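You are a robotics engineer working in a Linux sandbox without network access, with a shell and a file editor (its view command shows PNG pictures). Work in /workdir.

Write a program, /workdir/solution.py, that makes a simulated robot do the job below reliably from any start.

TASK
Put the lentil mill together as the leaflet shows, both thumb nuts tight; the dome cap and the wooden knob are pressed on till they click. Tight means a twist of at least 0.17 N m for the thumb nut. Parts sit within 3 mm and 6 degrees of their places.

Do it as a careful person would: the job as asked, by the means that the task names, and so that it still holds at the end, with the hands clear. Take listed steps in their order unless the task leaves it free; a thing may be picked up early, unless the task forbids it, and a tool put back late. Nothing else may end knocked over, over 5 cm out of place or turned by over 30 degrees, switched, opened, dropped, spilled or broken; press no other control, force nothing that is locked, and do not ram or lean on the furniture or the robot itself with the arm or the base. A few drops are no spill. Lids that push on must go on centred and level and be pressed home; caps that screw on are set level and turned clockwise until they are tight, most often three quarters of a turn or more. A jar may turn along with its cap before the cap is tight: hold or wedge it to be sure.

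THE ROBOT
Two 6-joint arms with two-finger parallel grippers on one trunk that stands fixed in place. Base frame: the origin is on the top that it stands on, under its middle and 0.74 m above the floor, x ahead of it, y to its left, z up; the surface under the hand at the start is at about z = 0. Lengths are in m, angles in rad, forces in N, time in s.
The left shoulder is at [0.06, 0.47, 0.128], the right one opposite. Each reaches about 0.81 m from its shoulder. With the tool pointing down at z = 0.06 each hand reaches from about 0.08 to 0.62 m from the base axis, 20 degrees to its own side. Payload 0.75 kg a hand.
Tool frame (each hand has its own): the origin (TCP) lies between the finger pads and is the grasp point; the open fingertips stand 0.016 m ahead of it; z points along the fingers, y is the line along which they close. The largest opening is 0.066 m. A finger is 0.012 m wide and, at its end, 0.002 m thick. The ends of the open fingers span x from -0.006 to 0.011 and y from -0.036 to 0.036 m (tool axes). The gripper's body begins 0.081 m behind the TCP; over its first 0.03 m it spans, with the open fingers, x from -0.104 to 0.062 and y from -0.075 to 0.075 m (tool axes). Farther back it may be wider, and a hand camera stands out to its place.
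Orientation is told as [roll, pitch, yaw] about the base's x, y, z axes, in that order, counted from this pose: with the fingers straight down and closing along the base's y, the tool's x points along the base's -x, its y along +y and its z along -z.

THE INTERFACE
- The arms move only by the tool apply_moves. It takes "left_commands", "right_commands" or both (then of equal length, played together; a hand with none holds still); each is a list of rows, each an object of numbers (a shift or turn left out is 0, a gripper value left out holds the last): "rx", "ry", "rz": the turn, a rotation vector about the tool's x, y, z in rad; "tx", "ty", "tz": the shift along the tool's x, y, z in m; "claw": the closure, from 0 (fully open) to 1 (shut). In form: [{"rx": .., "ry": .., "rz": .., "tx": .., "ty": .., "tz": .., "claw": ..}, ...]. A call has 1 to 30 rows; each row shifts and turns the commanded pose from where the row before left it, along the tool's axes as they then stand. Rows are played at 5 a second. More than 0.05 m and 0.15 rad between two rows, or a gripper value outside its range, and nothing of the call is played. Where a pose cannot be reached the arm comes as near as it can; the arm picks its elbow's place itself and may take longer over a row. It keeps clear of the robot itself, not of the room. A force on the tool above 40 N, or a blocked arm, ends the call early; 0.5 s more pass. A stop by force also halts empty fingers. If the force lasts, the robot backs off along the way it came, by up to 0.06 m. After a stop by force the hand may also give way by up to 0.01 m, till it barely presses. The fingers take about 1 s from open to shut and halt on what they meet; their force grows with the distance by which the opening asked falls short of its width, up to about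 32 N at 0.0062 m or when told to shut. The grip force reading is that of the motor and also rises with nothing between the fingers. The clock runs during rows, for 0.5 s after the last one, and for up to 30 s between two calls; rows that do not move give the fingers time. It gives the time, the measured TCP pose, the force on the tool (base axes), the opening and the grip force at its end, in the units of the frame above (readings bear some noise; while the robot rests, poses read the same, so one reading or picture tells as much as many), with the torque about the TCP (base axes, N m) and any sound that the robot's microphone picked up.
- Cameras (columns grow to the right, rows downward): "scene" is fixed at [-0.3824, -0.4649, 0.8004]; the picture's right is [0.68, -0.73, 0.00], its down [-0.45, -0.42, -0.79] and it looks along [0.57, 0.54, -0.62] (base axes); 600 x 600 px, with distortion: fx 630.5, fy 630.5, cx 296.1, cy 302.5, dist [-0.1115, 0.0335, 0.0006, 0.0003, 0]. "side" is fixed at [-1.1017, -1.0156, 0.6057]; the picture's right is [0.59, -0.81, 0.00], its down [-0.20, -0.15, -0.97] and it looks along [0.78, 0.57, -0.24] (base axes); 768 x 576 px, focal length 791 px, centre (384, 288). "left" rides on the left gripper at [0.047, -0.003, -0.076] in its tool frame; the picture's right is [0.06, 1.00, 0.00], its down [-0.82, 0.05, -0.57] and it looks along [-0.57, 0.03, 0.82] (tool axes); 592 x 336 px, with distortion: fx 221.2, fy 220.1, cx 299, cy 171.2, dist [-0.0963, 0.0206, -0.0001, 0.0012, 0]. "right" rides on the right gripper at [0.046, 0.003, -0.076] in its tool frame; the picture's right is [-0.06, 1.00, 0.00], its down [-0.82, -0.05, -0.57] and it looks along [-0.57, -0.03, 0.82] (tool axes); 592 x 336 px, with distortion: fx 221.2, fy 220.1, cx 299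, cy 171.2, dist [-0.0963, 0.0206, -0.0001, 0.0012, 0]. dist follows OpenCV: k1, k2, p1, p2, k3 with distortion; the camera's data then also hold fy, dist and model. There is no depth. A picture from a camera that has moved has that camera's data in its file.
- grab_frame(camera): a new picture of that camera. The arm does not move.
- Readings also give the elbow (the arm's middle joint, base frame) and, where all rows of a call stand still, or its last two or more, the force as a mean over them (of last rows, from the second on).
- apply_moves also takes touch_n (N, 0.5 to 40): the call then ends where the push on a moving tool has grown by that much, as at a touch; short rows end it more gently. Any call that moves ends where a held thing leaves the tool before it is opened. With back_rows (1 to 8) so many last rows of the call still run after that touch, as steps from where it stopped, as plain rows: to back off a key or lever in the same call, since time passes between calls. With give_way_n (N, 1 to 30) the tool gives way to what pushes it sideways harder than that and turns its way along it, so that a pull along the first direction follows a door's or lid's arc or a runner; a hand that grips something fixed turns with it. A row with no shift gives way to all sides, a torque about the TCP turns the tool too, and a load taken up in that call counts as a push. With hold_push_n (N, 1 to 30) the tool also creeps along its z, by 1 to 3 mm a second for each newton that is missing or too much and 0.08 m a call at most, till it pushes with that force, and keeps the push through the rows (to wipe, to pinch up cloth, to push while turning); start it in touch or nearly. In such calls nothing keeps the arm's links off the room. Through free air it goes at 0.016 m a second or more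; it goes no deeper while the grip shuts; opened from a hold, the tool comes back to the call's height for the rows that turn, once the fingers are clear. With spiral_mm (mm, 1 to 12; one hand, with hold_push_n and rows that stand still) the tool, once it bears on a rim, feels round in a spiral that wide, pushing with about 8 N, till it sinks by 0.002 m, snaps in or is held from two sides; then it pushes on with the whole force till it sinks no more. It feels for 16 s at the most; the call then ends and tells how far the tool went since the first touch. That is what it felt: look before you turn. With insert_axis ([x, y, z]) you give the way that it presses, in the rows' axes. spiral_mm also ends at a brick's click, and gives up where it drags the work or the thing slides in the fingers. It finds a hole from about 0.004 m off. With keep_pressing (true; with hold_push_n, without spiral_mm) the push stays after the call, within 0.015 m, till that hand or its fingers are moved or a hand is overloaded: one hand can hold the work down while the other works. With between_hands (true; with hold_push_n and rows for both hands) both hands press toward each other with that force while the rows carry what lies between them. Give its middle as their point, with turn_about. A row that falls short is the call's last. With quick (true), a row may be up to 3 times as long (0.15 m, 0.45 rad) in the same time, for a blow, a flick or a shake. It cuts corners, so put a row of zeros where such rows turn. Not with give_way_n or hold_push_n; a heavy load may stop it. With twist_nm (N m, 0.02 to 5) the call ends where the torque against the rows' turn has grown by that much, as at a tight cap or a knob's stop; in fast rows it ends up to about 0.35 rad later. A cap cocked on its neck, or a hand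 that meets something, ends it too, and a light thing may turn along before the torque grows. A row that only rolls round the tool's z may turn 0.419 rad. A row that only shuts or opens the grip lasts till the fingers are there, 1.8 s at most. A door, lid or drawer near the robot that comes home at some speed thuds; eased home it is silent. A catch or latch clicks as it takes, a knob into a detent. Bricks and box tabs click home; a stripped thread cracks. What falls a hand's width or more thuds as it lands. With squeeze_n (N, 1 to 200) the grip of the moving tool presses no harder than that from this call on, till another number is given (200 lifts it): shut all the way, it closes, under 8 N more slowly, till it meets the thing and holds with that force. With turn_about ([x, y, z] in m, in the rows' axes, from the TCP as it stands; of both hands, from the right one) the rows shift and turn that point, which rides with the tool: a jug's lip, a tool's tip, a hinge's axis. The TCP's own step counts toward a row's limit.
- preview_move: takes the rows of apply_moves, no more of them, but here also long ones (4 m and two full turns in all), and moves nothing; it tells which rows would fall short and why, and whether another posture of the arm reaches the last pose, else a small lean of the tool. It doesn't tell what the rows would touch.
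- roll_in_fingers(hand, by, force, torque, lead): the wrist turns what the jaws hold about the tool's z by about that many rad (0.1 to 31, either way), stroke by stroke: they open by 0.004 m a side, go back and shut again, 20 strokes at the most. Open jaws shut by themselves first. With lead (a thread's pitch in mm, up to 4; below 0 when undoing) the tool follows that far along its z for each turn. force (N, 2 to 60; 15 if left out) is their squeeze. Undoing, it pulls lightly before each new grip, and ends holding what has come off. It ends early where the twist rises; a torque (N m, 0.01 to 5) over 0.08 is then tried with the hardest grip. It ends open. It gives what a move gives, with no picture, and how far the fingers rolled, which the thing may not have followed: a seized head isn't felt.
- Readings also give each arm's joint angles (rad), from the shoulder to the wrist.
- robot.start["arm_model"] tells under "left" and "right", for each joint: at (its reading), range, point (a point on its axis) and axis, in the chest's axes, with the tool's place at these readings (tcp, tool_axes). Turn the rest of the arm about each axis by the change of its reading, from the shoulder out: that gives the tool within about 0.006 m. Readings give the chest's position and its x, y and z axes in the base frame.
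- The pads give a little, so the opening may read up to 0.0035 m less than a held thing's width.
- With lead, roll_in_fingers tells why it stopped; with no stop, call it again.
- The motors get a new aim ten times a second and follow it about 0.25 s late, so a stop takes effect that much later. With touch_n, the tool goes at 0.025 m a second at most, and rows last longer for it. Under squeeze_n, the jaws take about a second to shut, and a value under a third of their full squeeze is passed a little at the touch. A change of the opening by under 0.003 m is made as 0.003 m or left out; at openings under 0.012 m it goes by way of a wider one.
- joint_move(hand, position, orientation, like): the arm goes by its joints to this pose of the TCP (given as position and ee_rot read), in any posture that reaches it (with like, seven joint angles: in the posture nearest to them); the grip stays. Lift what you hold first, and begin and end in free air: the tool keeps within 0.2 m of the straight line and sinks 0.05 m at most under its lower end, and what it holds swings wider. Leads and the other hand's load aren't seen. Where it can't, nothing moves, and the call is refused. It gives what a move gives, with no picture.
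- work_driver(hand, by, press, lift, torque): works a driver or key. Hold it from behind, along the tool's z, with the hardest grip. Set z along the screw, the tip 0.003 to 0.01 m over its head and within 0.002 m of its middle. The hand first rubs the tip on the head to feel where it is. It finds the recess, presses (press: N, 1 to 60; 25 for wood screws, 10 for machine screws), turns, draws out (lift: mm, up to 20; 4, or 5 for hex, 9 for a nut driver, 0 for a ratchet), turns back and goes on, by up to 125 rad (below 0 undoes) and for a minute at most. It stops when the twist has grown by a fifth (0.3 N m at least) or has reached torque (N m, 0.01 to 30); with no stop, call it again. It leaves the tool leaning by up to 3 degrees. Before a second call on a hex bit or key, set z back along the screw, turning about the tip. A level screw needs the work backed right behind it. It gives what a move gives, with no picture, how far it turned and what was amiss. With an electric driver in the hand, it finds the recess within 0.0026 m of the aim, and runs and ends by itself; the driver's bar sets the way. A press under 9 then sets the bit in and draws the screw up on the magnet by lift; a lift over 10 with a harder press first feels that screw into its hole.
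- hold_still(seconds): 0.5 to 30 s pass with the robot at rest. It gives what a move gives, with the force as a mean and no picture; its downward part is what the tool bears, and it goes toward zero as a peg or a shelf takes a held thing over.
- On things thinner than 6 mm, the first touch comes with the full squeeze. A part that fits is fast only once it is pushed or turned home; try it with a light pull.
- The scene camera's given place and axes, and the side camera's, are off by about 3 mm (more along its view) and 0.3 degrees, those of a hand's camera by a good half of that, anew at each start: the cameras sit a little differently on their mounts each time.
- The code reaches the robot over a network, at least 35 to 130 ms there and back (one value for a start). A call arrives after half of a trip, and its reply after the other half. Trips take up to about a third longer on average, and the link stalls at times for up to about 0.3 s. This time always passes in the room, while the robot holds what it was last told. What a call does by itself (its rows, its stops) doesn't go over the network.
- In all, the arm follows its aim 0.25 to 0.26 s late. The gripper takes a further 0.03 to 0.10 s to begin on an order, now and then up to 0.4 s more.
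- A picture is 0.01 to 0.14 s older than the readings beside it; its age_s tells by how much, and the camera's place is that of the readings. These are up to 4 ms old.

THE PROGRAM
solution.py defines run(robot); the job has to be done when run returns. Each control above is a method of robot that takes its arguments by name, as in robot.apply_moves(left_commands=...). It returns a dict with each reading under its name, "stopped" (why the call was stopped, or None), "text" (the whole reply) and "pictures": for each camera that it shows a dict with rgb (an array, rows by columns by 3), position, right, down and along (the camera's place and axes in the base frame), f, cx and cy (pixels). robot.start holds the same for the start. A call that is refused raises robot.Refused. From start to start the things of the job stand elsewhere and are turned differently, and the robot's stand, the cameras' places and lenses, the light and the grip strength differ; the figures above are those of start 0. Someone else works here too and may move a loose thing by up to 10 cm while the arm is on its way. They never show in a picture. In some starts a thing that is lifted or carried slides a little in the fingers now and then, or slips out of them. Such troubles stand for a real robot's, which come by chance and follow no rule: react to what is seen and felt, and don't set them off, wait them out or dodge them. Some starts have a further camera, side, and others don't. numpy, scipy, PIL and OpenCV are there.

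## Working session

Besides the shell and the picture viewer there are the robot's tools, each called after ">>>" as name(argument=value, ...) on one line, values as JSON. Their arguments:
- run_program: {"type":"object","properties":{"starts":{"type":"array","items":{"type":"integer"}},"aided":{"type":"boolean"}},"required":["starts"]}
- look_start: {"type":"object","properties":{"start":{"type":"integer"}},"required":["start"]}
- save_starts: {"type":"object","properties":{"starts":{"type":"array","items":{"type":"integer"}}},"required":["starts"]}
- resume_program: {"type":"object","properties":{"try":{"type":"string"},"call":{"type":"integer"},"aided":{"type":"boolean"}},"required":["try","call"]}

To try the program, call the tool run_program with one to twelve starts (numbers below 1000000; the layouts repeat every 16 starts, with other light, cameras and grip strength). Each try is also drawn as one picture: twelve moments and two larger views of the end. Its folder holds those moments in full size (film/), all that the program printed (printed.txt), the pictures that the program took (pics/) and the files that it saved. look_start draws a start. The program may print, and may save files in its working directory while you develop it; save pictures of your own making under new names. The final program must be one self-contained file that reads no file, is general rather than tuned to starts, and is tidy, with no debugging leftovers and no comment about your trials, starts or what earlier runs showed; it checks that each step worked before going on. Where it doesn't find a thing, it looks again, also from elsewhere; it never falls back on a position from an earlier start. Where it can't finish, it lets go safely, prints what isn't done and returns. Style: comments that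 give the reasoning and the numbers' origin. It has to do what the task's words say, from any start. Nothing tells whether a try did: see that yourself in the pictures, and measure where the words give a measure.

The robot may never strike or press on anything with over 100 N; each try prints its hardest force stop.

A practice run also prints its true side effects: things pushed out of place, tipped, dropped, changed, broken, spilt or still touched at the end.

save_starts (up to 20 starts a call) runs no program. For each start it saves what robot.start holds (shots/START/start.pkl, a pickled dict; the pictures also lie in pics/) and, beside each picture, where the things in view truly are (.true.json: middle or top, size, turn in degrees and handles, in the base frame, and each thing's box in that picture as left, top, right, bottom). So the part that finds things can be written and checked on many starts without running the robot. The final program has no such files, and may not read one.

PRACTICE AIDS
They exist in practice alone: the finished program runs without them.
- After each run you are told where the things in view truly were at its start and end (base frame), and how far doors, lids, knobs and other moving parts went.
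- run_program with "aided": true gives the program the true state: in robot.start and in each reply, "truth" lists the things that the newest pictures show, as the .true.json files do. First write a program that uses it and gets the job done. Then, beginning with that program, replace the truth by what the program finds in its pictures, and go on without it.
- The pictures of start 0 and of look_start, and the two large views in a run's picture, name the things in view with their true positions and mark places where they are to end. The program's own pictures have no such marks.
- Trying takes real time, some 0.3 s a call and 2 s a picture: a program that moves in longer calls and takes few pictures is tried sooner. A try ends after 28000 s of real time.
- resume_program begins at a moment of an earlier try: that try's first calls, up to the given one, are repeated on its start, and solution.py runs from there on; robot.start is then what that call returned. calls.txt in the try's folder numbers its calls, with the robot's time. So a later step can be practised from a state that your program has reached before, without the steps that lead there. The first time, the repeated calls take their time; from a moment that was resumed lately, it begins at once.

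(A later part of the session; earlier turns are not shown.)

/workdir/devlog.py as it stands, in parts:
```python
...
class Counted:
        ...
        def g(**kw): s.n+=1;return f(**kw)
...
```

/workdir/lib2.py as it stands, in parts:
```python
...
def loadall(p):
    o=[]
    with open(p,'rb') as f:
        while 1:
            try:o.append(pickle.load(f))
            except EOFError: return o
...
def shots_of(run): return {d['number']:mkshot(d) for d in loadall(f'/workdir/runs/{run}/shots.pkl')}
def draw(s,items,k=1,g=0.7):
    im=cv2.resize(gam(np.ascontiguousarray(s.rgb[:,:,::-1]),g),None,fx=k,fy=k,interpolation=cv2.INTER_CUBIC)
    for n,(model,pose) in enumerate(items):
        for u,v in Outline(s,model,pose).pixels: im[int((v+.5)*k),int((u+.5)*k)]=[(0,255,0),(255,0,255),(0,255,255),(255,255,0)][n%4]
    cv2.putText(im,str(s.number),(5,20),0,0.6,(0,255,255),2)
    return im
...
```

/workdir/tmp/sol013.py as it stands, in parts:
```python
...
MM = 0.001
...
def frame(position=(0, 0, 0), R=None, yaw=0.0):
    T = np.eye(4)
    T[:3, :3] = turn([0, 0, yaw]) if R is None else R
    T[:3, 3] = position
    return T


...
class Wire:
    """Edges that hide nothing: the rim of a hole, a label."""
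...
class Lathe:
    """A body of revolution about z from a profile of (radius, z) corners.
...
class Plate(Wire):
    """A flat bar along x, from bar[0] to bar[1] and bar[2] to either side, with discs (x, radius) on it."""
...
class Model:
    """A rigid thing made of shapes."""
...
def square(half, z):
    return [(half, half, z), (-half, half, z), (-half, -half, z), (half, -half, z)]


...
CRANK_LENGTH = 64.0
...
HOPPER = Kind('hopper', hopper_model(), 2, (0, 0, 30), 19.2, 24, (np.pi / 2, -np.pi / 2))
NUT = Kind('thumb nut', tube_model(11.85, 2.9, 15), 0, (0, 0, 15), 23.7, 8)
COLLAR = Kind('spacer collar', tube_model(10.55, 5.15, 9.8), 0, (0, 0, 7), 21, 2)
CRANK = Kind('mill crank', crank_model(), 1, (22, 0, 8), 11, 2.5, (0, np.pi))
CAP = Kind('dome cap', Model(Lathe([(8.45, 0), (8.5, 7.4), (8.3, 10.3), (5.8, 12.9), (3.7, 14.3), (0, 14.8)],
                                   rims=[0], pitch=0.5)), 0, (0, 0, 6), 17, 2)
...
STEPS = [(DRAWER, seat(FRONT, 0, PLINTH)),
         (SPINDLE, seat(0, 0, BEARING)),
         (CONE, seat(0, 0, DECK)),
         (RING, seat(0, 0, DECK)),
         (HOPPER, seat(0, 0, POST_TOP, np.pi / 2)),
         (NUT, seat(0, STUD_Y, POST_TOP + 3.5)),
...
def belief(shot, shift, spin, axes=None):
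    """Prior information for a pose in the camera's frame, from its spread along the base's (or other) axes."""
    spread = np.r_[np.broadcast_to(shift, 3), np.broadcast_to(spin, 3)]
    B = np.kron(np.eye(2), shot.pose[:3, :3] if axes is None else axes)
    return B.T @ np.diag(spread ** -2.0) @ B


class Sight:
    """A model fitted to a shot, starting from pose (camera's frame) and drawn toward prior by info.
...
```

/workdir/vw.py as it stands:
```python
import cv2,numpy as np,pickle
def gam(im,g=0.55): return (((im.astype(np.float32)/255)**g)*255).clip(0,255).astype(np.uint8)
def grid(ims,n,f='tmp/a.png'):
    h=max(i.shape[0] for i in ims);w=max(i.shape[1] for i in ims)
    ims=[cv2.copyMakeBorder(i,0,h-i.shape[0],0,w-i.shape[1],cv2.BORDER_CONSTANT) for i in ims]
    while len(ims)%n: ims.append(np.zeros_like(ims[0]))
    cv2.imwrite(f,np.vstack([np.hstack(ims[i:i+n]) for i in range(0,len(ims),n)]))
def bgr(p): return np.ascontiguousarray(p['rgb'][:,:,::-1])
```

```bash
cd /workdir && sed -n 231,440p src/j_job.py; cat devlog.py e6.py lib2.py show.sh
```

```text
        place = self.rig.mill @ seat
        self.travel(arm, self.drawer_pose(arm, place, (-0.095, 0, 0.02)))
        place = self.take_aim(arm, seat)
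        arm.glide(self.drawer_pose(arm, place, (-0.0915, 0, 0.007)), speed=0.03, rest=2)
        place = self.take_aim(arm, seat)
        arm.poise(self.drawer_pose(arm, place, (-0.0915, 0, 0.001)), apply(arm.grip, (0.087, 0, 0)), 0.006, 1.0 * MM)
        arm.dip(arm.pose[2, 3] - self.drawer_pose(arm, place, (-0.0915, 0, 0.0005))[2, 3])
        log('   on ledge', gap(arm.pose @ arm.grip, place) * 1e3, arm.force, tell(arm))  # DEV
        self.feed(arm, place, -0.042, 0.01)
        self.let_go(arm, 'fitted', 0.035, play=0.01)
        heading = 0.0 if (inverse(place) @ arm.pose)[0, 0] < 0 else np.pi
        part.place = place @ frame(((inverse(place) @ part.place)[0, 3], 0, 0))
        on_knob = part.place @ frame((-0.021, 0, 0.028), hand_axes(heading)) @ frame((-0.002, 0, 0))
        arm.glide(lifted(on_knob, 0.03), width=0.03)
        arm.glide(on_knob)
        arm.fingers(0.0)
        log('   on knob', gap(arm.pose, on_knob) * 1e3, arm.opening * 1e3)  # DEV
        shot = arm.look()
        arm.held, arm.grip, part.state = part, inverse(shot.tool) @ part.place, 'held'
        arm.grip = self.rig.mount(arm.side) @ self.sight_held(shot, arm, (0.003, 0.002, 0.0007), 0.01).pose
        self.feed(arm, place, 0.0, 0.0015)
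        log('   home', tell(arm))  # DEV
        arm.relax()
        arm.fingers(0.027)
        arm.held, part.state, part.place = None, 'fitted', place
        arm.glide(nudge(arm.pose, np.r_[-0.008 * place[:3, 0] + 0.07 * UP, 0, 0, 0]))

    def drawer_pose(self, arm, place, offset):
        """The tool's pose for the drawer at offset from its place.

        The opening is only 2 mm higher than the drawer. So it goes in with its back end 3 mm low, which
        then surely lies on the ledge (it turns in the fingers as need be), and is levelled once inside.
        """
        pivot = frame(DRAWER.hold)
        pitch = np.interp(offset[0], (-0.08, -0.055), (0.045, 0.005))
        return place @ frame(offset) @ pivot @ frame(R=turn((0, pitch, 0))) @ inverse(arm.grip @ pivot)

    def feed(self, arm, place, end, tolerance):
        """Slides the held drawer on to end, step by step, and steers it back to the middle of its opening."""
        steer, jams = np.array([0, 0, 0.0008]), 0

        def where():
            return apply(inverse(place) @ arm.pose @ arm.grip, DRAWER.hold) - DRAWER.hold

        def slide(x):
            arm.glide(self.drawer_pose(arm, place, steer + (x, 0, 0)), speed=0.025,
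                      start=self.drawer_pose(arm, place, steer + (where()[0], 0, 0)))

        while jams < 8:
            before = where()[0]
            last = end - before < 0.016
            slide(end + (0.007 if end == 0 else 0.001) if last else before + 0.013)
            at = where()
            log('   fed', at * 1e3, steer * 1e3, arm.force)  # DEV
            stuck = last or at[0] - before < 0.005
            if stuck and at[0] > end - tolerance:
                return
            steer[1] = np.clip(steer[1] - 0.6 * at[1], -0.003, 0.003)
            if stuck:
                log('   jam', tell(arm))  # DEV
                jams += 1
                slide(at[0] - 0.006)
                steer[1:] = np.array([np.sin(jams * 2.4), np.cos(jams * 2.4)]) * min(jams + 1, 4) * 0.0007
        raise Trouble('the drawer does not go in')

    def regrip(self, arm, place, level):
        """Lets go of the nut, turns the hand back above it, and grips it again on the stud's axis.

        Gives the twist that the empty wrist's own friction reads as.
        """
        arm.fingers(NUT.width + 0.006)
        arm.dip(-0.011, 0.03)
        arm.anchor()
        arm.roll(-WRIST_END * arm.chain.senses[5])
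        friction = -arm.twist
        tool = lifted(frame(place[:3, 3]) @ grip_pose(NUT, yaw_of(arm.pose @ frame(R=HAND_DOWN)), 0.0), level)
        arm.poise(tool, (0, 0, 0.012), 0.011, 1.2 * MM)
        arm.dip(arm.pose[2, 3] - tool[2, 3], 0.03)
        log('   regrip', friction, arm.miss(tool, (0, 0, 0.012)) * 1e3, gap(tool, arm.pose)[3:] * 1e3)  # DEV
        arm.fingers(0.0)
        arm.grip = inverse(arm.pose) @ lifted(place, level)
        return friction

    def tighten(self, arm, friction):
        """Turns on in small steps till the nut takes well over TIGHT; gives the most that it took."""
        twists = [0.0]
        for _ in range(18):
            arm.roll(arm.aim_q[5] + 0.04 * arm.chain.senses[5], twist_nm=1.0)
            twists.append(arm.twist - friction)
            # Readings scatter by 0.03 N m, so two in a row count. The pads slip at about 0.35 N m.
            if np.mean(twists[-2:]) > 0.28 or arm.reply['stopped']:
                break
        log('   tighten', friction, ' '.join('%.2f' % t for t in twists), brief(arm))  # DEV
        return np.convolve(twists, (0.5, 0.5)).max()

    def screw_on(self, arm, seat):
        place = self.lower(arm, seat)
        if not self.wiggle(arm, place, 0.009, 0.0):
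            raise Trouble('the nut does not go onto its stud')
        clockwise, turns, frictions = arm.chain.senses[5], 0.0, []
        for _ in range(14):
            # Quick as far as the thread is sure to run free, then slowly, so that the stop comes gently.
            start, free = arm.q[5] * clockwise, (NUT_TURNS - 0.3 - turns) * 2 * np.pi
            for end, step in ((min(WRIST_END, start + free), 0.4), (WRIST_END, 0.12)):
                if end > arm.q[5] * clockwise + 0.05 and not arm.reply['stopped']:
                    arm.roll(end * clockwise, step, twist_nm=0.08)
            turns += (arm.q[5] * clockwise - start) / (2 * np.pi)
            stopped = arm.reply['stopped']
            log('   rolled', turns, arm.twist, arm.force, arm.opening * 1e3, brief(arm))  # DEV
            frictions.append(self.regrip(arm, place, max(0.0, NUT_TURNS - turns) * NUT_PITCH))
            if stopped and self.tighten(arm, np.median(frictions)) > TIGHT + 0.06:
                self.take_aim(arm, seat)  # DEV
                return self.release(arm, place)
        raise Trouble('the nut does not get tight')

    def press_on(self, arm, seat):
        """The cap slides on freely, and clicks under a push of some 10 N."""
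        arm.heard = ''
        place = self.lower(arm, seat)
        for push in (8, 14, 20, 26):
            arm.feel(push, 4)
            log('   pressed', push, gap(arm.pose @ arm.grip, place) * 1e3, arm.force, arm.heard, tell(arm))  # DEV
            if clicked(arm.heard):
                return self.release(arm, place)
        raise Trouble('the cap does not click')

    def set_knob(self, arm, seat):
        """Only slides the knob onto its pin: pushed from above, the crank would prise the cap off."""
        place = self.lower(arm, seat)
        checkpoint(self, 'press', place=place)  # DEV
        self.drop_knob(arm, place, seat)

    def drop_knob(self, arm, place, seat):
        arm.glide(lifted(place, 0.002) @ inverse(arm.grip), speed=0.02)
        log('   knob on', gap(arm.pose @ arm.grip, place) * 1e3, arm.force, arm.heard, tell(arm))  # DEV
        part = arm.held
        self.release(arm, place)
        self.pinch_knob(part, seat)

    def pinch_knob(self, knob, seat):
        """The right hand, held level, presses the knob home: one finger on it, one under the crank."""
        arm = self.right
        self.make_way(arm)
        middle = (KNOB.height - 0.0115) / 2 * UP   # between the knob's top and the crank's underside
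        ahead = unit((knob.place[:3, 3] - arm.chain.shoulder) * (1, 1, 0))
        R = np.array([np.cross(UP, ahead), UP, ahead]).T

        def tool(back, up=0.0):
            return frame(knob.place[:3, 3] + middle - R @ (0.002, -up, 0.007 + back), R)

        high = arm.need(tool(0.06, 0.11))
        ready = self.cruising(arm, high)
        self.travel(arm, ready, 0.056)
        arm.anchor(high)
        for back in (0.055, 0.025):
            arm.glide(tool(back), speed=0.08, rest=2)
            shot = arm.look()
            self.sight_mill(shot, arm)
            sight = seek(shot, KNOB.model, [knob.place], belief(shot, (0.004, 0.001, 0.003), 0.02), 10, self.screens(shot, knob))
            log_sight('loose', knob, sight, shot, sight and gap(sight.place, knob.place) * 1e3)  # DEV
            if sight and sight.score > 0.33:
                knob.place = upright(sight.place)
        arm.arrive(tool(0.0), -0.006 * ahead)
        arm.heard = ''
        log('   at pinch', tell(arm))  # DEV
        arm.fingers(0.0)
        log('   pinched', arm.opening * 1e3, arm.heard, tell(arm))  # DEV
        arm.fingers(0.056)
        log('   open', arm.heard, tell(arm))  # DEV
        arm.glide(tool(0.055))
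        log('   back', arm.heard, tell(arm))  # DEV
        arm.glide(tool(0.06, 0.11), speed=0.08)
        arm.anchor(ready)

    def lane(self):
        """The table that the drawer and the fingers on its sides pass over."""
        return apply(self.rig.mill, lattice((-0.175, -0.062), (-0.042, 0.042), 0.0, 0.006))

    def clear_lane(self):
        lane = self.lane()
        for part in self.parts:
            if part.kind is not DRAWER and cKDTree(lane[:, :2]).query(part.cloud[:, :2])[0].min() < 0.006:
                plan = self.plan_shift(part, next(seat for kind, seat in STEPS if kind is part.kind), lane=lane)
                if plan[0] == np.inf:
                    raise Trouble('the %s lies in the way of the drawer' % part.kind.name)
                self.shift(part, plan)

    def step(self, kind, seat):
        if kind is DRAWER:
            self.clear_lane()
        part = min((p for p in self.parts if p.kind is kind and p.state == 'loose'),
                   key=lambda p: np.linalg.norm(p.place[:3, 3] - self.left.chain.shoulder))
        log('STEP', kind.name, part.place[:2, 3] * 1e3, self.left.reply['time'])  # DEV
        strain, grip, place = self.plan(self.left, part, part.place, seat)
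        if kind is not SPINDLE and strain > 1.2:
            detour = self.plan_shift(part, seat)
            if detour[0] + 0.5 < strain:
                self.shift(part, detour)
                strain, grip, place = self.plan(self.left, part, part.place, seat)
        if grip is None:
            raise Trouble('no grip suits the %s' % kind.name)
        log('  plan', strain, [np.degrees(Rotation.from_matrix((p @ grip)[:3, :3] @ HAND_DOWN).as_euler('xyz'))[1:] for p in (part.place, place)])  # DEV
        self.make_way(self.left)
        self.take(self.left, part, grip)
        fit = {DRAWER: self.slide_in, NUT: self.screw_on, CAP: self.press_on, KNOB: self.set_knob}
        fit.get(kind, self.slide_on)(self.left, inverse(self.rig.mill) @ place)

import pickle, time, traceback, base64, zlib
np.set_printoptions(suppress=True,precision=1,linewidth=250)
_LOG=open('dev.txt','w');TRUTH={}
def log(*a):
    print(*[(round(float(x),3) if isinstance(x,float) else x) for x in a],file=_LOG,flush=True)
def note_truth(reply):
    t=reply.get('truth')
    for x in t or []: TRUTH.setdefault(x['name'],[]).append(x)
    return t
_N=[0]
def keep(shot,tag,**kw):
    if not hasattr(shot,'number'):
        _N[0]+=1;shot.number=_N[0]
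        d={k:getattr(shot,k,None) for k in('focal','centre','dist','pose','side','q','opening','tool','number','truth')};d.update(kw,tag=tag,png=cv2.imencode('.png',shot.rgb)[1])
        with open('shots.pkl','ab') as f: pickle.dump(d,f)
def log_sight(tag,part,sight,shot,extra=''):
    name=part.kind.name if part else ''
    keep(shot,tag)
    with open('sights.pkl','ab') as f: pickle.dump((shot.number,tag,name,sight and sight.pose,sight and sight.score),f)
    t=[x for x in getattr(shot,'truth',None) or [] if x['name']==name]
    if t and sight: t=min(t,key=lambda x:np.linalg.norm(np.array(x['centre'])-(shot.tool[:3,3] if tag!='loose' else sight.place[:3,3])));t=f"T{[round(c*1000) for c in t['centre']]} {t['yaw']:.0f} {t['tilt']}"
    log(f'   #{shot.number}',tag,*((round(sight.score,2),sight.count) if sight else ('none',)),*([sight.place[:3,3]*1e3,round(np.degrees(yaw_of(sight.place)))] if sight and tag in('loose','held') else []),extra,t if t and tag in('loose','held') else '')
def log_move(arm,path,width):
    with open('moves.pkl','ab') as f: pickle.dump((arm.side,np.array(path),arm.q,arm.force,arm.opening,arm.held and arm.held.kind.name,arm.reply['time']),f)
    if arm.reply['stopped'] or 'out of reach' in arm.reply['text']: log('   !!',brief(arm))
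def brief(arm):
    return ' | '.join(l for l in arm.reply['text'].split('\n') if not l.startswith(('left_','right_','chest','time','left joints','right joints')))[:500]
def sound(arm): return brief(arm)
def tell(arm):
    shot=arm.look();keep(shot,'tell');names=('flour drawer',) if arm.held and arm.held.kind is DRAWER else ('spindle','mill crank','dome cap','wooden knob')
    return ' '.join(f"{t['name'].split()[-1][:2]}{[round(c*1000) for c in t['centre']]}{t['yaw']:.0f}/{t['tilt']}" for t in shot.truth or [] if t['name'] in names and t['centre'][2]>0.02).replace(', ',',')
class Counted:
    def __init__(s,r,n=0): s._r,s.n=r,n
    def __getattr__(s,k):
        f=getattr(s._r,k)
        if k in('start','Refused'): return f
        def g(**kw): s.n+=1;return f(**kw)
        return g
def checkpoint(job,tag,**kw):
    P=job.parts;d=dict(call=job.robot.n,tag=tag,kw=kw,start={k:v for k,v in job.start0.items() if k!='truth'},rig={k:getattr(job.rig,k) for k in('x','mill_guess','sights')},
      parts=[(p.kind.name,p.place,p.state) for p in P],job={k:getattr(job,k) for k in('leaflet','block')},
      arms=[dict({k:getattr(a,k) for k in('q','aim','aim_q','trim','grip','home','opening','force')},held=a.held and P.index(a.held)) for a in(job.left,job.right)])
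    d['start']['pictures']={k:dict(v,rgb=v['rgb'][:8,:8]) for k,v in d['start']['pictures'].items()}
    with open('states.pkl','ab') as f: pickle.dump(d,f)
    log('   CHECK',tag,job.robot.n)
def restore(robot,blob):
    d=pickle.loads(zlib.decompress(base64.b64decode(blob)));K={k.name:k for k,_ in STEPS}
    class Rb: start=d['start']
    job=Job(Rb);job.start0=d['start'];job.robot=job.left.robot=job.right.robot=Counted(robot,d['call'])
    job.rig.__dict__.update(d['rig']);job.__dict__.update(d['job'])
    for n,pl,stt in d['parts']: job.parts.append(Part(K[n],pl));job.parts[-1].state=stt
    for a,x in zip((job.left,job.right),d['arms']):
        a.__dict__.update(x);a.held=None if x['held'] is None else job.parts[x['held']]
    return job,d['kw']

KINDS={k.name:k for k,_ in STEPS}
def place_of(t):
    k=KINDS[t['name']];dy,dx={DRAWER:(90,-32),RING:(90,0),CRANK:(0,-31)}.get(k,(0,0))
    return frame([*t['centre'][:2],k.rest],yaw=np.radians(t['yaw']+dy))@frame((dx*MM,0,0))
def from_truth(job,truth):
    rng=np.random.default_rng(1)
    for t in truth:
        if t['name'] in KINDS:
            k=KINDS[t['name']];dy,dx={DRAWER:(90,-32),RING:(90,0),CRANK:(0,-31)}.get(k,(0,0))
            P=frame([*t['centre'][:2],k.rest],yaw=np.radians(t['yaw']+dy))@frame((dx*MM,0,0))
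            if not any(p.kind is k and np.linalg.norm(p.place[:2,3]-P[:2,3])<0.01 for p in job.parts): job.parts.append(Part(k,P))
            if k is SPINDLE: job.block=P
        if t['name']=='mill leaflet': job.leaflet=frame([*t['centre'][:2],0],yaw=np.radians(t['yaw']+90))@frame((-0.0965,0,0))
def prepare(robot):
    robot=Counted(robot);job=Job(robot);job.start0=robot.start;rig=job.rig;L,R=job.left,job.right;rig.mill_guess=frame((0.35,0.1,0));from_truth(job,robot.start['truth'])
    for a,y in((L,0.44),(R,-0.47)):
        a.home=a.need(frame((0.36,y,0.27),hand_axes()));job.travel(a,a.home)
    r=robot.grab_frame(camera='scene');sc=Shot(r['pictures']['scene']);keep(sc,'scene');from_truth(job,r['truth'])
    s=seek(sc,MILL,[frame(p,yaw=y) for p in lattice((0.28,0.42),(-0.02,0.26),0,0.05) for y in(-0.1,0,0.1)],belief(sc,(1,1,1e-4),(1e-4,1e-4,0.2)),22,(),6,WIDE)
    rig.mill_guess=upright(s.place,0.0)
    job.calibrate(R,((1.1,-0.5,0.26),(1.9,-0.5,0.26,-0.3),(0.3,-0.4,0.26,0.4),(1.1,-0.8,0.22),(2.6,0,0.26,-0.5),(0,-0.5,0.35)))
    job.make_way(L)
    job.calibrate(L,((-0.8,0,0.24),(0.4,0,0.2),(0.2,-0.5,0.22),(-1.0,-0.55,0.26),(-2.2,-0.1,0.2),(-2.9,0,0.18),(-1.4,0.3,0.16),(-0.6,0,0.15)))
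    from_truth(job,[x for v in TRUTH.values() for x in v])
    log('rig',np.degrees(rig.x[:6]),np.degrees(rig.x[15:21]),rig.x[9:12]*1e3,rig.x[24:27]*1e3,rig.mill[:3,3]*1e3,len(job.parts))
    return job
def run(robot):
    try:
        job=prepare(robot)
        for n,(kind,seat) in enumerate(STEPS):
            checkpoint(job,kind.name)
            try: job.step(kind,seat)
            except Trouble as e:
                if 'out of reach' in str(e) and not job.left.held and not job.right.held: log('REPLAN');job.step(kind,seat);continue
                if 'not where' not in str(e): raise
                log('MOVED',e);a=job.left if job.left.reply['time']>job.right.reply['time'] else job.right
                job.travel(a,job.cruising(a,a.q));T=a.look().truth+robot.grab_frame(camera='scene')['truth']
                for p in job.parts:
                    c=[t for t in T if t['name']==p.kind.name]
                    if p.state=='loose' and c:
                        if p.kind is NUT: c=[t for t in c if t['centre'][2]<0.05 and not any(o is not p and o.kind is NUT and np.linalg.norm(o.place[:2,3]-t['centre'][:2])<0.015 for o in job.parts)]
                        if c: p.place=place_of(c[0])
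                job.step(kind,seat)
        job.make_way(job.right)
    except Exception as e: log('TROUBLE',traceback.format_exc());print('trouble',repr(e))
import pickle,sys,numpy as np,glob
exec(''.join(open(f).read() for f in sorted(glob.glob('/workdir/src/[a-y]_*.py'))))
np.set_printoptions(suppress=True,precision=3,linewidth=200)
def loadall(p):
    o=[]
    with open(p,'rb') as f:
        while 1:
            try:o.append(pickle.load(f))
            except EOFError: return o
st=pickle.load(open('/workdir/shots/0/start.pkl','rb'));ch={s:Chain(st,s) for s in SIDES}
def log(*a): pass
from vw import grid,gam
def mkshot(d):
    s=Shot.__new__(Shot);s.rgb=cv2.imdecode(d['png'],1);s.image=cv2.GaussianBlur(s.rgb.astype(np.float32),(0,0),0.6)
    for k in('focal','centre','dist','pose','side','q','opening','tool','number','truth','tag'): setattr(s,k,d.get(k))
    s.free=np.ones(s.rgb.shape[:2],bool);s.fields={}
    if s.side: s.mask_fingers(inverse(s.pose)@s.tool,s.opening)
    return s
def shots_of(run): return {d['number']:mkshot(d) for d in loadall(f'/workdir/runs/{run}/shots.pkl')}
def draw(s,items,k=1,g=0.7):
    im=cv2.resize(gam(np.ascontiguousarray(s.rgb[:,:,::-1]),g),None,fx=k,fy=k,interpolation=cv2.INTER_CUBIC)
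    for n,(model,pose) in enumerate(items):
        for u,v in Outline(s,model,pose).pixels: im[int((v+.5)*k),int((u+.5)*k)]=[(0,255,0),(255,0,255),(0,255,255),(255,255,0)][n%4]
    cv2.putText(im,str(s.number),(5,20),0,0.6,(0,255,255),2)
    return im
MODELS={k.name:k.model for k,_ in STEPS};MODELS['']=MILL
#!/bin/sh
# show.sh run from-pattern
sed -n "/${2:-STEP}/,\$p" runs/$1/dev.txt | grep -v '^ *~*\^*~*$' | sed 's/  */ /g; s/\[ /[/g;' | cut -c1-${3:-170}
```

```bash
cd /workdir && cat vw.py && ls runs shots/3 shots/3/pics && cat shots/3/pics/000_scene.true.json | head -c 1500; cat sim.py
```

```text
import cv2,numpy as np,pickle
def gam(im,g=0.55): return (((im.astype(np.float32)/255)**g)*255).clip(0,255).astype(np.uint8)
def grid(ims,n,f='tmp/a.png'):
    h=max(i.shape[0] for i in ims);w=max(i.shape[1] for i in ims)
    ims=[cv2.copyMakeBorder(i,0,h-i.shape[0],0,w-i.shape[1],cv2.BORDER_CONSTANT) for i in ims]
    while len(ims)%n: ims.append(np.zeros_like(ims[0]))
    cv2.imwrite(f,np.vstack([np.hstack(ims[i:i+n]) for i in range(0,len(ims),n)]))
def bgr(p): return np.ascontiguousarray(p['rgb'][:,:,::-1])
runs:
002_start1
003_start1
004_start1
005_start17
005_start33
005_start49
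006_start0
006_start12
006_start2
006_start5
006_start7
006_start8
007_start0
007_start15
007_start5
007_start8
008_start0
008_start15
008_start8
009_start0
010_start15
010_start5
011_start15
011_start5
012_start5
012_start8
013_start5
013_start8
014_start8
015_start2
015_start5
015_start8
016_start2
016_start5
016_start8
017_start2
017_start5
017_start8
018_start2
018_start8
019_start2

shots/3:
pics
start.pkl

shots/3/pics:
000_left.json
000_left.png
000_left.true.json
000_right.json
000_right.png
000_right.true.json
000_scene.json
000_scene.png
000_scene.true.json
000_side.json
000_side.png
000_side.true.json
{"time_s": 0.0, "things": [{"name": "flour drawer", "centre": [0.236, 0.251, 0.019], "size": [0.066, 0.111, 0.037], "yaw": -106.0, "tilt": 0, "foot_top_z": [0.0, 0.037], "box": [305, 224, 367, 271]}, {"name": "spindle", "centre": [0.288, -0.087, 0.059], "size": [0.016, 0.016, 0.108], "yaw": -88.0, "tilt": 0, "foot_top_z": [0.005, 0.113], "box": [281, 335, 292, 387]}, {"name": "cone burr", "centre": [0.23, 0.014, 0.01], "size": [0.029, 0.029, 0.02], "yaw": 3.0, "tilt": 0, "foot_top_z": [0.0, 0.02], "box": [269, 323, 287, 343]}, {"name": "ring burr", "centre": [0.33, -0.258, 0.01], "size": [0.047, 0.062, 0.02], "yaw": 80.0, "tilt": 0, "foot_top_z": [0.0, 0.02], "box": [242, 467, 286, 508]}, {"name": "hopper", "centre": [0.412, 0.326, 0.018], "size": [0.162, 0.071, 0.036], "yaw": 1.0, "tilt": 0, "foot_top_z": [0.0, 0.036], "box": [392, 227, 480, 267]}, {"name": "spacer collar", "centre": [0.47, -0.198, 0.005], "size": [0.02, 0.021, 0.01], "yaw": -4.0, "tilt": 0, "foot_top_z": [0.0, 0.01], "box": [374, 479, 391, 497]}, {"name": "mill crank", "centre": [0.185, 0.074, 0.013], "size": [0.083, 0.021, 0.025], "yaw": 95.0, "tilt": 0, "foot_top_z": [0.0, 0.025], "box": [255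, 283, 280, 323]}, {"name": "thumb nut", "centre": [0.45, 0.204, 0.008], "size": [0.023, 0.024, 0.015], "yaw": 112.0, "tilt": 0, "foot_top_z": [0.0, 0.015], "box": [435, 288, 449, 303]}, {"name": "thumb nut", "centre": [0.462, 0.132, 0.008], "size": [0.023, 0.024, 0.015], "yaw": -93.0, "tilt": 0, "foot_top_z": [0.0, 0# kinematic stand-in for the robot: checks the planner offline on the saved layouts
import os,sys,pickle,json,glob,time
os.makedirs('/workdir/tmp/sim',exist_ok=True);os.chdir('/workdir/tmp/sim')
exec(compile(open('/workdir/solution.py').read(),'solution.py','exec'))
def truth_of(n):
    out=[]
    for f in glob.glob(f'/workdir/shots/{n}/pics/*.true.json'):
        t=json.load(open(f));out+=t if isinstance(t,list) else t['things']
    return out
def make(n):
    st=pickle.load(open(f'/workdir/shots/{n}/start.pkl','rb'))
    class Rb: start=st
    job=Job(Rb);sc=Shot(st['pictures']['scene'])
    s=seek(sc,MILL,[frame((0.35,0.1,0),yaw=y) for y in(-0.07,0,0.07)],belief(sc,(1,1,1e-4),(1e-4,1e-4,0.2)),80)
    job.rig.mill_guess=upright(s.place,0.0);from_truth(job,truth_of(n));return job
if __name__=='__main__':
  for n in eval(sys.argv[1]):
    job=make(n);out=[];t0=time.time()
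    job.make_way=lambda a:None
    def take(arm,part,grip): out.append(f'<{arm.side[0]}{np.degrees(Rotation.from_matrix(grip[:3,:3]@HAND_DOWN).as_euler("xyz")[1]):.0f}');arm.held=part
    def set_down(arm,place): arm.held.place=place;arm.held=None;out.append(f'{place[0,3]*1e3:.0f},{place[1,3]*1e3:.0f}>')
    job.take,job.set_down=take,set_down
    for f in('slide_in','screw_on','press_on','slide_on'):
        def fit(arm,seat): p=arm.held;p.place,p.state,arm.held=job.rig.mill@seat,'fitted',None;out[-1]+='|'
        setattr(job,f,fit)
    def log(*a):
        if a[0] in('  plan','  shift'): out.append(f'{a[1] if a[0]=="  plan" else a[2]:.1f}')
    for kind,seat in STEPS:
        out.append(kind.name.split()[kind in(CONE,RING) and 0 or -1][:4])
        ps=[p for p in job.parts if p.kind is kind and p.state=='loose']
        if not ps: out.append('?');continue
        try: job.step(kind,seat)
        except Trouble: p=min(ps,key=lambda p: np.linalg.norm(p.place[:3, 3] - job.left.chain.shoulder));out.append('FAIL(%d,%d)'%tuple(p.place[:2,3]*1e3));p.place,p.state=job.rig.mill@seat,'fitted'
    print(n,f'{time.time()-t0:.0f}s',' '.join(out),flush=True)
```

View /workdir/shots/3/pics/000_scene.png

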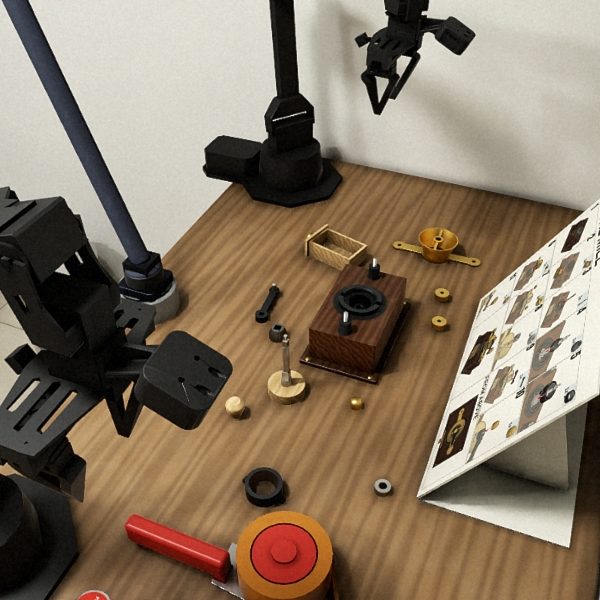

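```bash
cd /workdir && python3 -c "
from vw import *
ims=[cv2.resize(cv2.imread(f'shots/{n}/pics/000_scene.png')[120:600,60:600],None,fx=0.75,fy=0.75,interpolation=cv2.INTER_AREA) for n in range(16)]
grid(ims,4,'tmp/a.png')"
```

```text
(no output)
```

View /workdir/tmp/a.png

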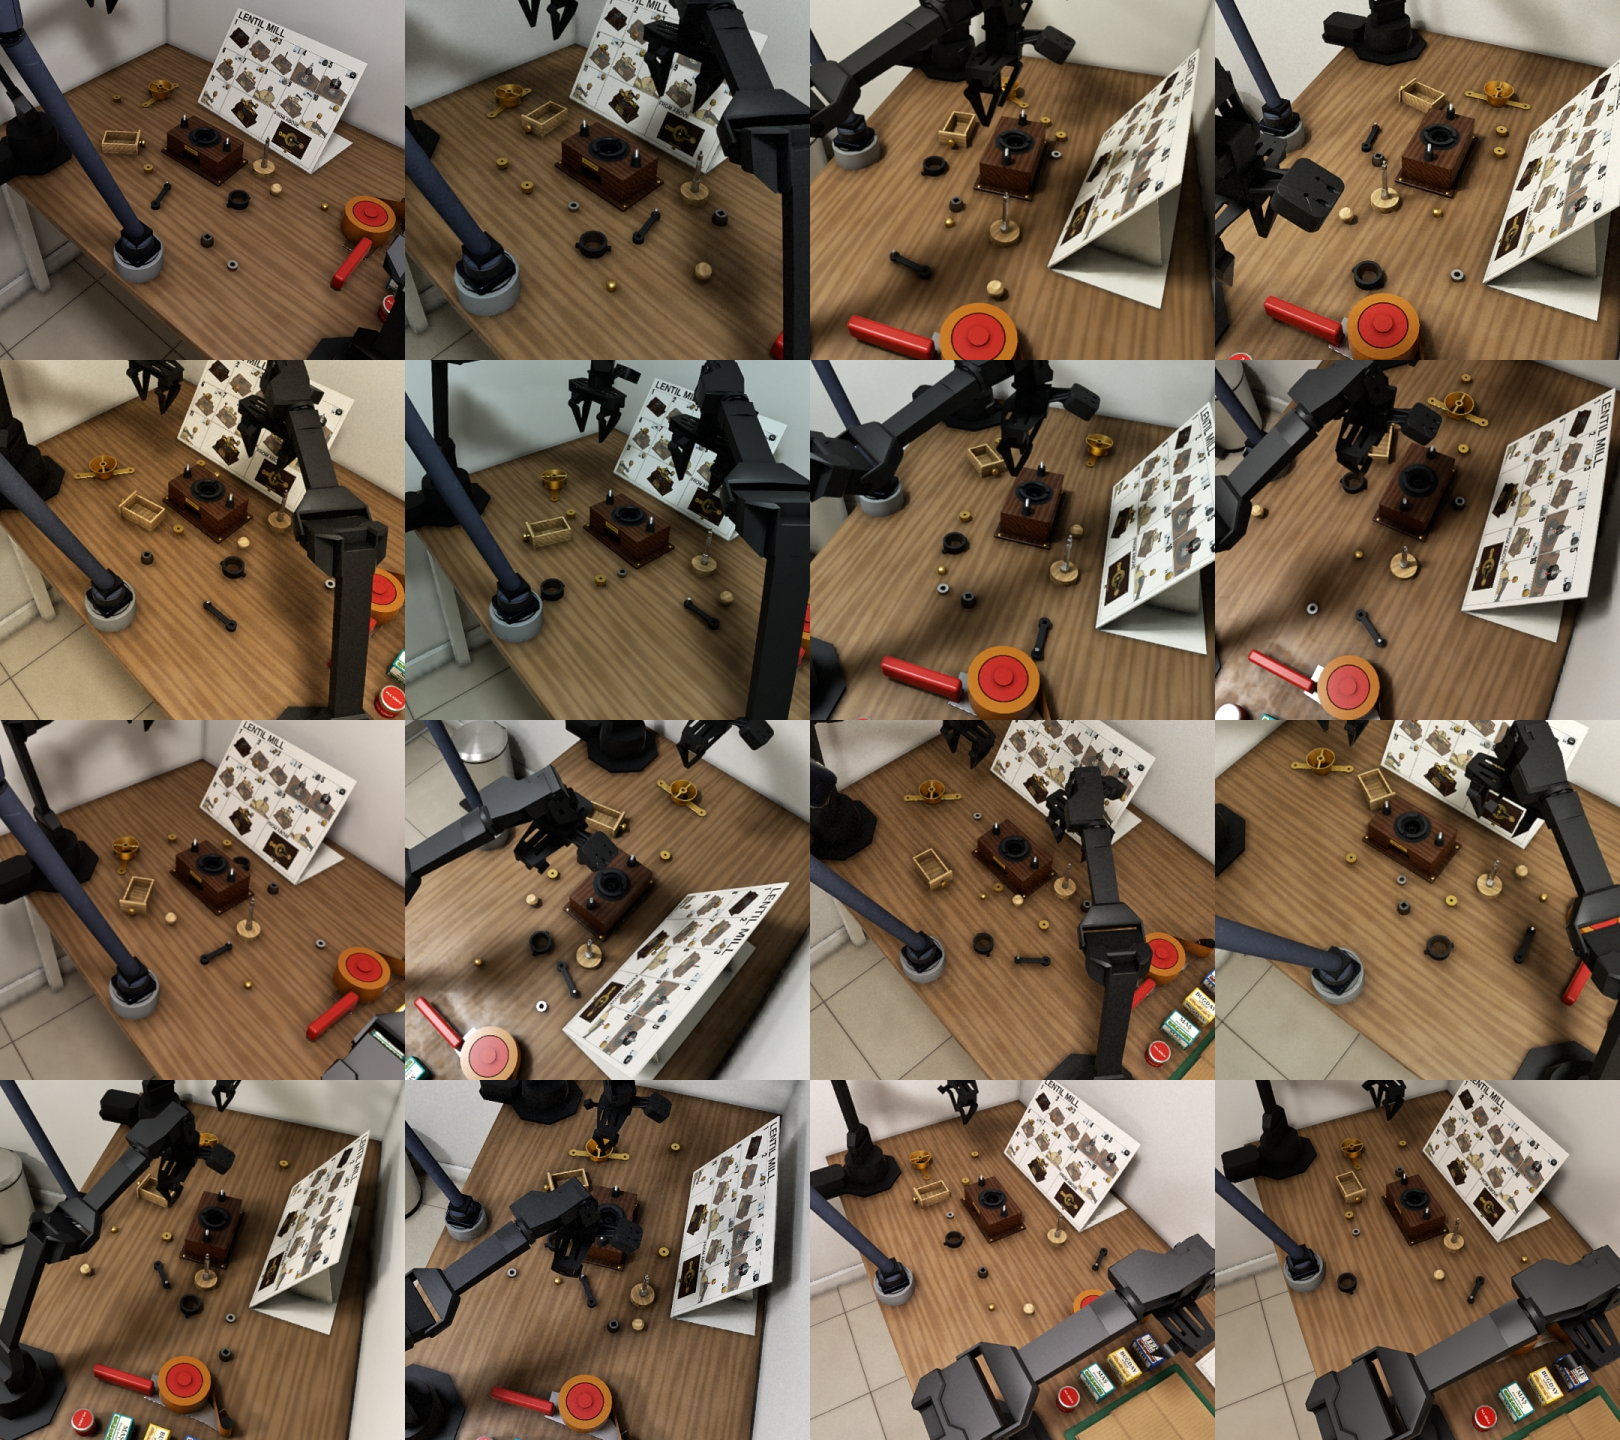

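```bash
cd /workdir && export OPENBLAS_NUM_THREADS=1 && cat runs/019_start2/dev.txt | cut -c1-200 | tail -20; python3 -c "
from lib2 import *
S=shots_of('019_start2')
print(list(S))
ims=[]
for n in list(S)[-6:-2]:
    im=draw(S[n],[],3,0.55);ims.append(im[100:800,400:1400])
grid(ims,2)
"
```

```text
   knob on [  0.9  -0.3  11.2 -13.3 -10.3   3.4] [  8.7 -14.    3.5]  sp[345,70,98]-89/1 cr[346,37,143]-89/3 ca[345,69,151]15/1 kn[348,5,169]105/1
   #2 mill 0.6 218 [ 0.2 -0.5 -0.6  1.1  0.1 -1.4] 
   #2 loose 0.54 173 [345.2   1.4 140.7] 105 [ 2.1 -1.4 -2.4 34.   6.5  0. ] T[347, 3, 156] 100 4
   #3 mill 0.57 167 [-1.5 -0.8 -0.2 -3.9 16.1  1. ] 
   #3 loose 0.49 172 [345.    0.7 140.6] 105 [-0.2 -0.7 -0.1 29.5  4.3  0. ] T[347, 3, 156] 100 4
   arrive [ 0.5 -1.   4.3] [11.1 -2.7 -3.1]
   arrive [ 0.7  0.1 -0.3] [-0.1 -1.5  0.5]
   at pinch sp[345,69,98]-89/1 cr[346,37,143]-89/4 ca[345,68,152]15/1 kn[347,3,156]100/4
   pinched 39.8  snap sp[345,70,98]-88/1 cr[347,37,143]-88/4 ca[346,69,152]15/1 kn[348,4,154]100/4
   open  snap sp[345,69,98]-88/1 cr[347,37,143]-88/4 ca[346,68,152]15/1 kn[348,3,154]100/4
   back  snap sp[345,69,98]-88/1 cr[347,37,143]-88/4 ca[346,68,152]15/1 kn[348,3,154]100/4
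[1, 2, 3, 4, 5, 6, 7]
```

View /workdir/tmp/a.png

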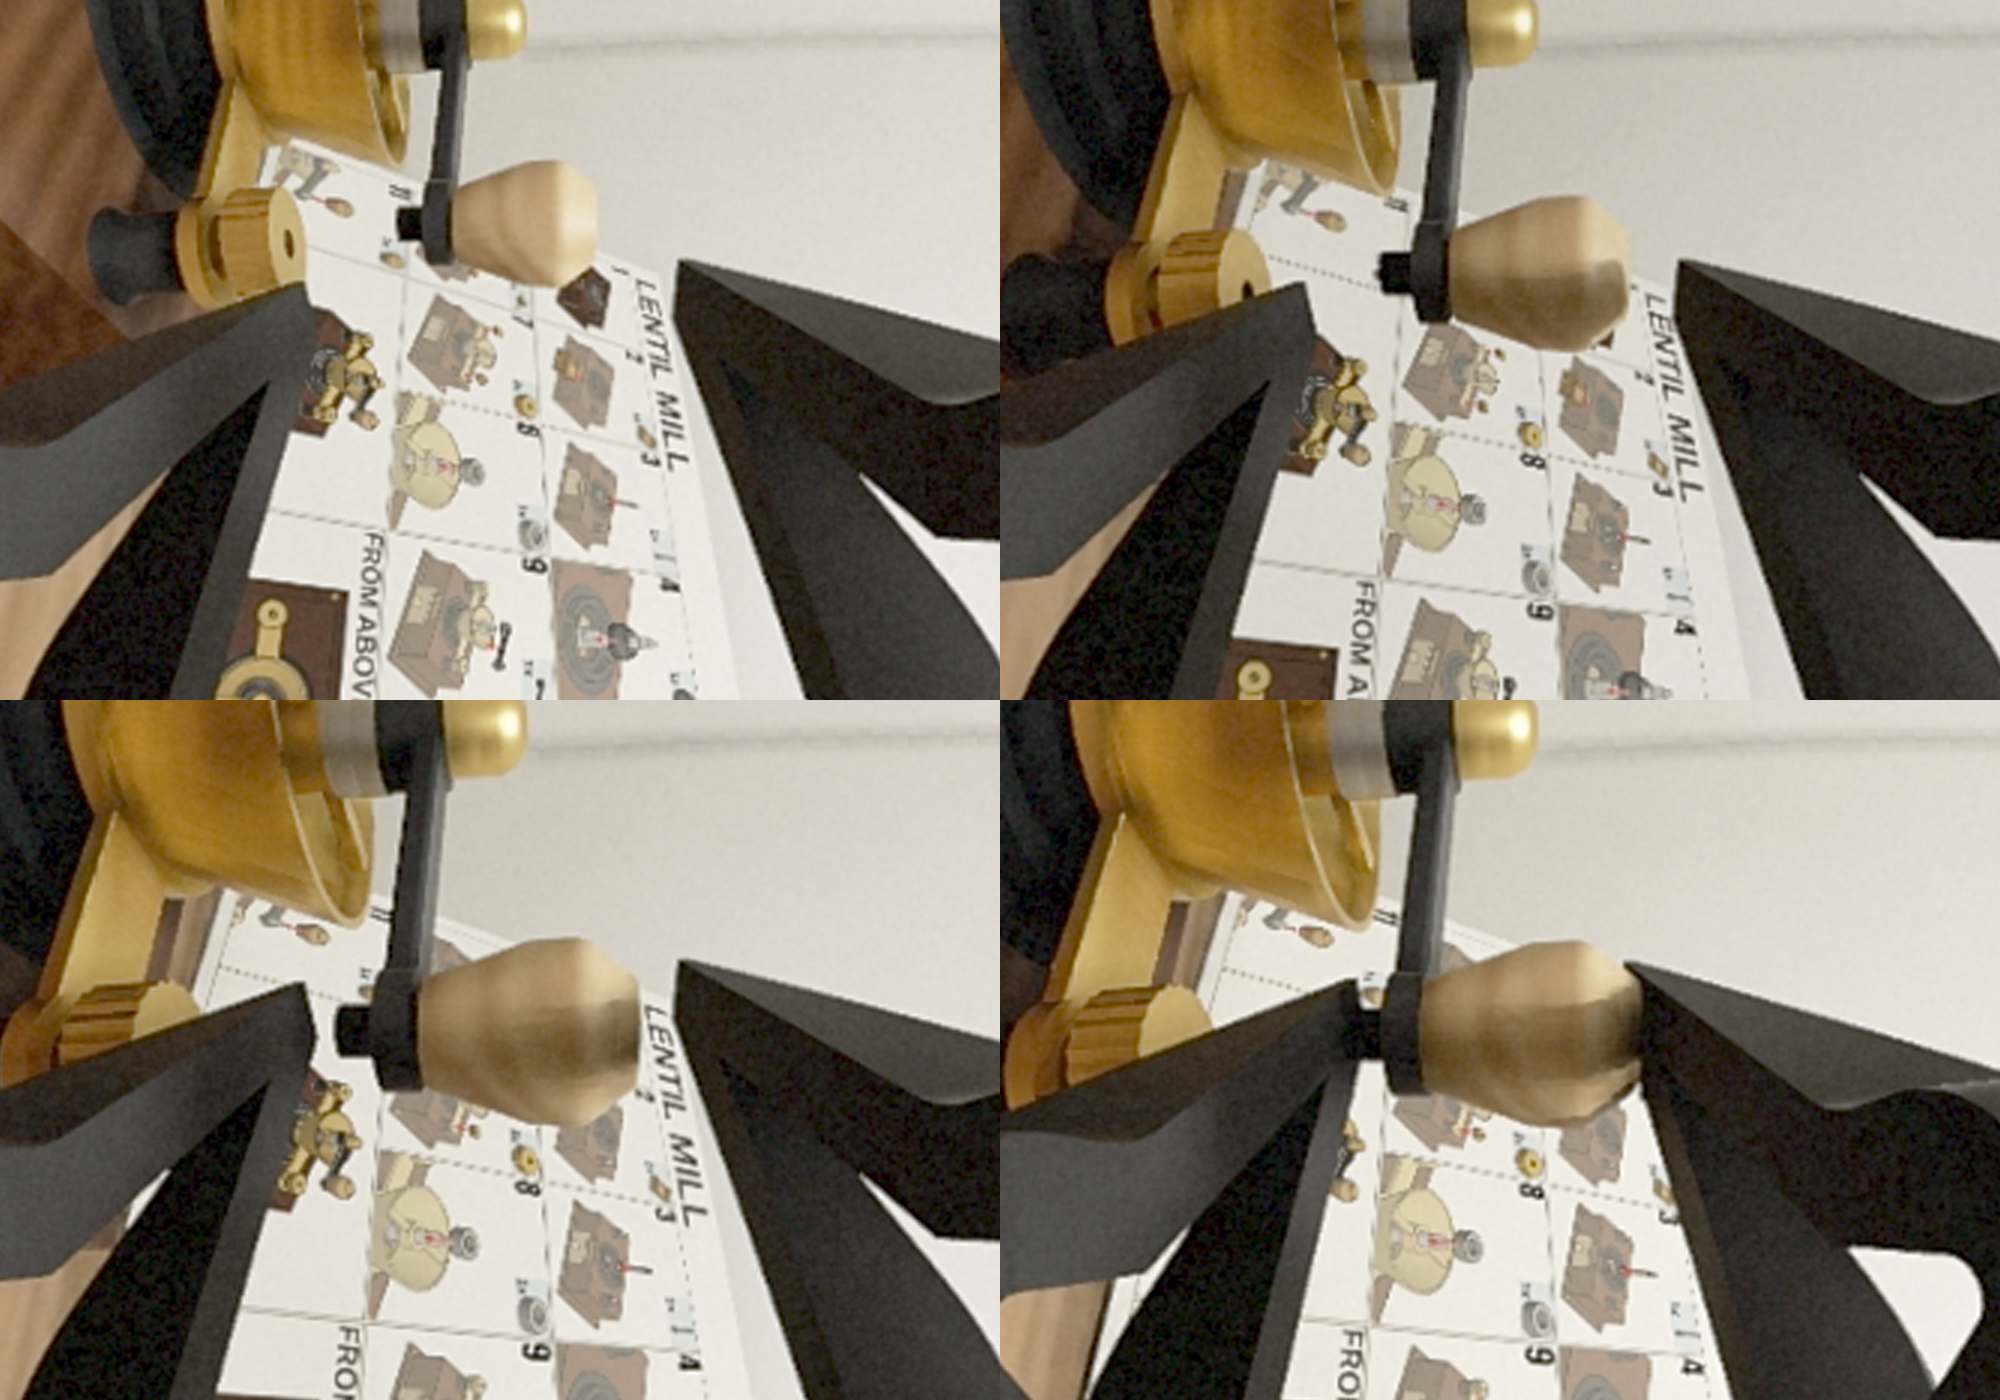

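```bash
cd /workdir && export OPENBLAS_NUM_THREADS=1 && cat > t1.py <<'E'
from lib2 import *
S=shots_of('019_start2');G=loadall('runs/019_start2/sights.pkl')
ims=[]
def crank2():
    return Model(Plate((0, CRANK_LENGTH, 5.5), [(0, 10.5), (CRANK_LENGTH, 8.9)], 6, 11.5),
                 Lathe([(10.5,0),(10.5,11.5)],rims=[0]),
                 Wire(square(3.72, 11.5), pitch=1),
                 Lathe([(3.4, 0),(3.4,6)], rims=[0], pitch=1, place=frame((CRANK_LENGTH * MM, 0, 0))),
                 Lathe([(3.4, 11.5), (3.4, 24), (2.3, 25), (0, 25)], rims=[0, 2], pitch=1,
                       place=frame((CRANK_LENGTH * MM, 0, 0))))
for n in (2,3):
    s=S[n];m=[g[3] for g in G if g[0]==n and g[1]=='mill'][0]
    items=[(k.model if k is not CRANK else crank2(),m@st_) for k,st_ in STEPS if k in(NUT,CRANK,HOPPER,CAP,COLLAR)]
    items=[(mo,Sight(s,mo,p,belief(s,0.001,0.05)).pose) for mo,p in items]
    ims.append(draw(s,items,6,0.55)[150:1050,850:2050]);ims.append(draw(s,[],6,0.55)[150:1050,850:2050])
grid(ims,2)
E
python3 t1.py
```

```text
(no output)
```

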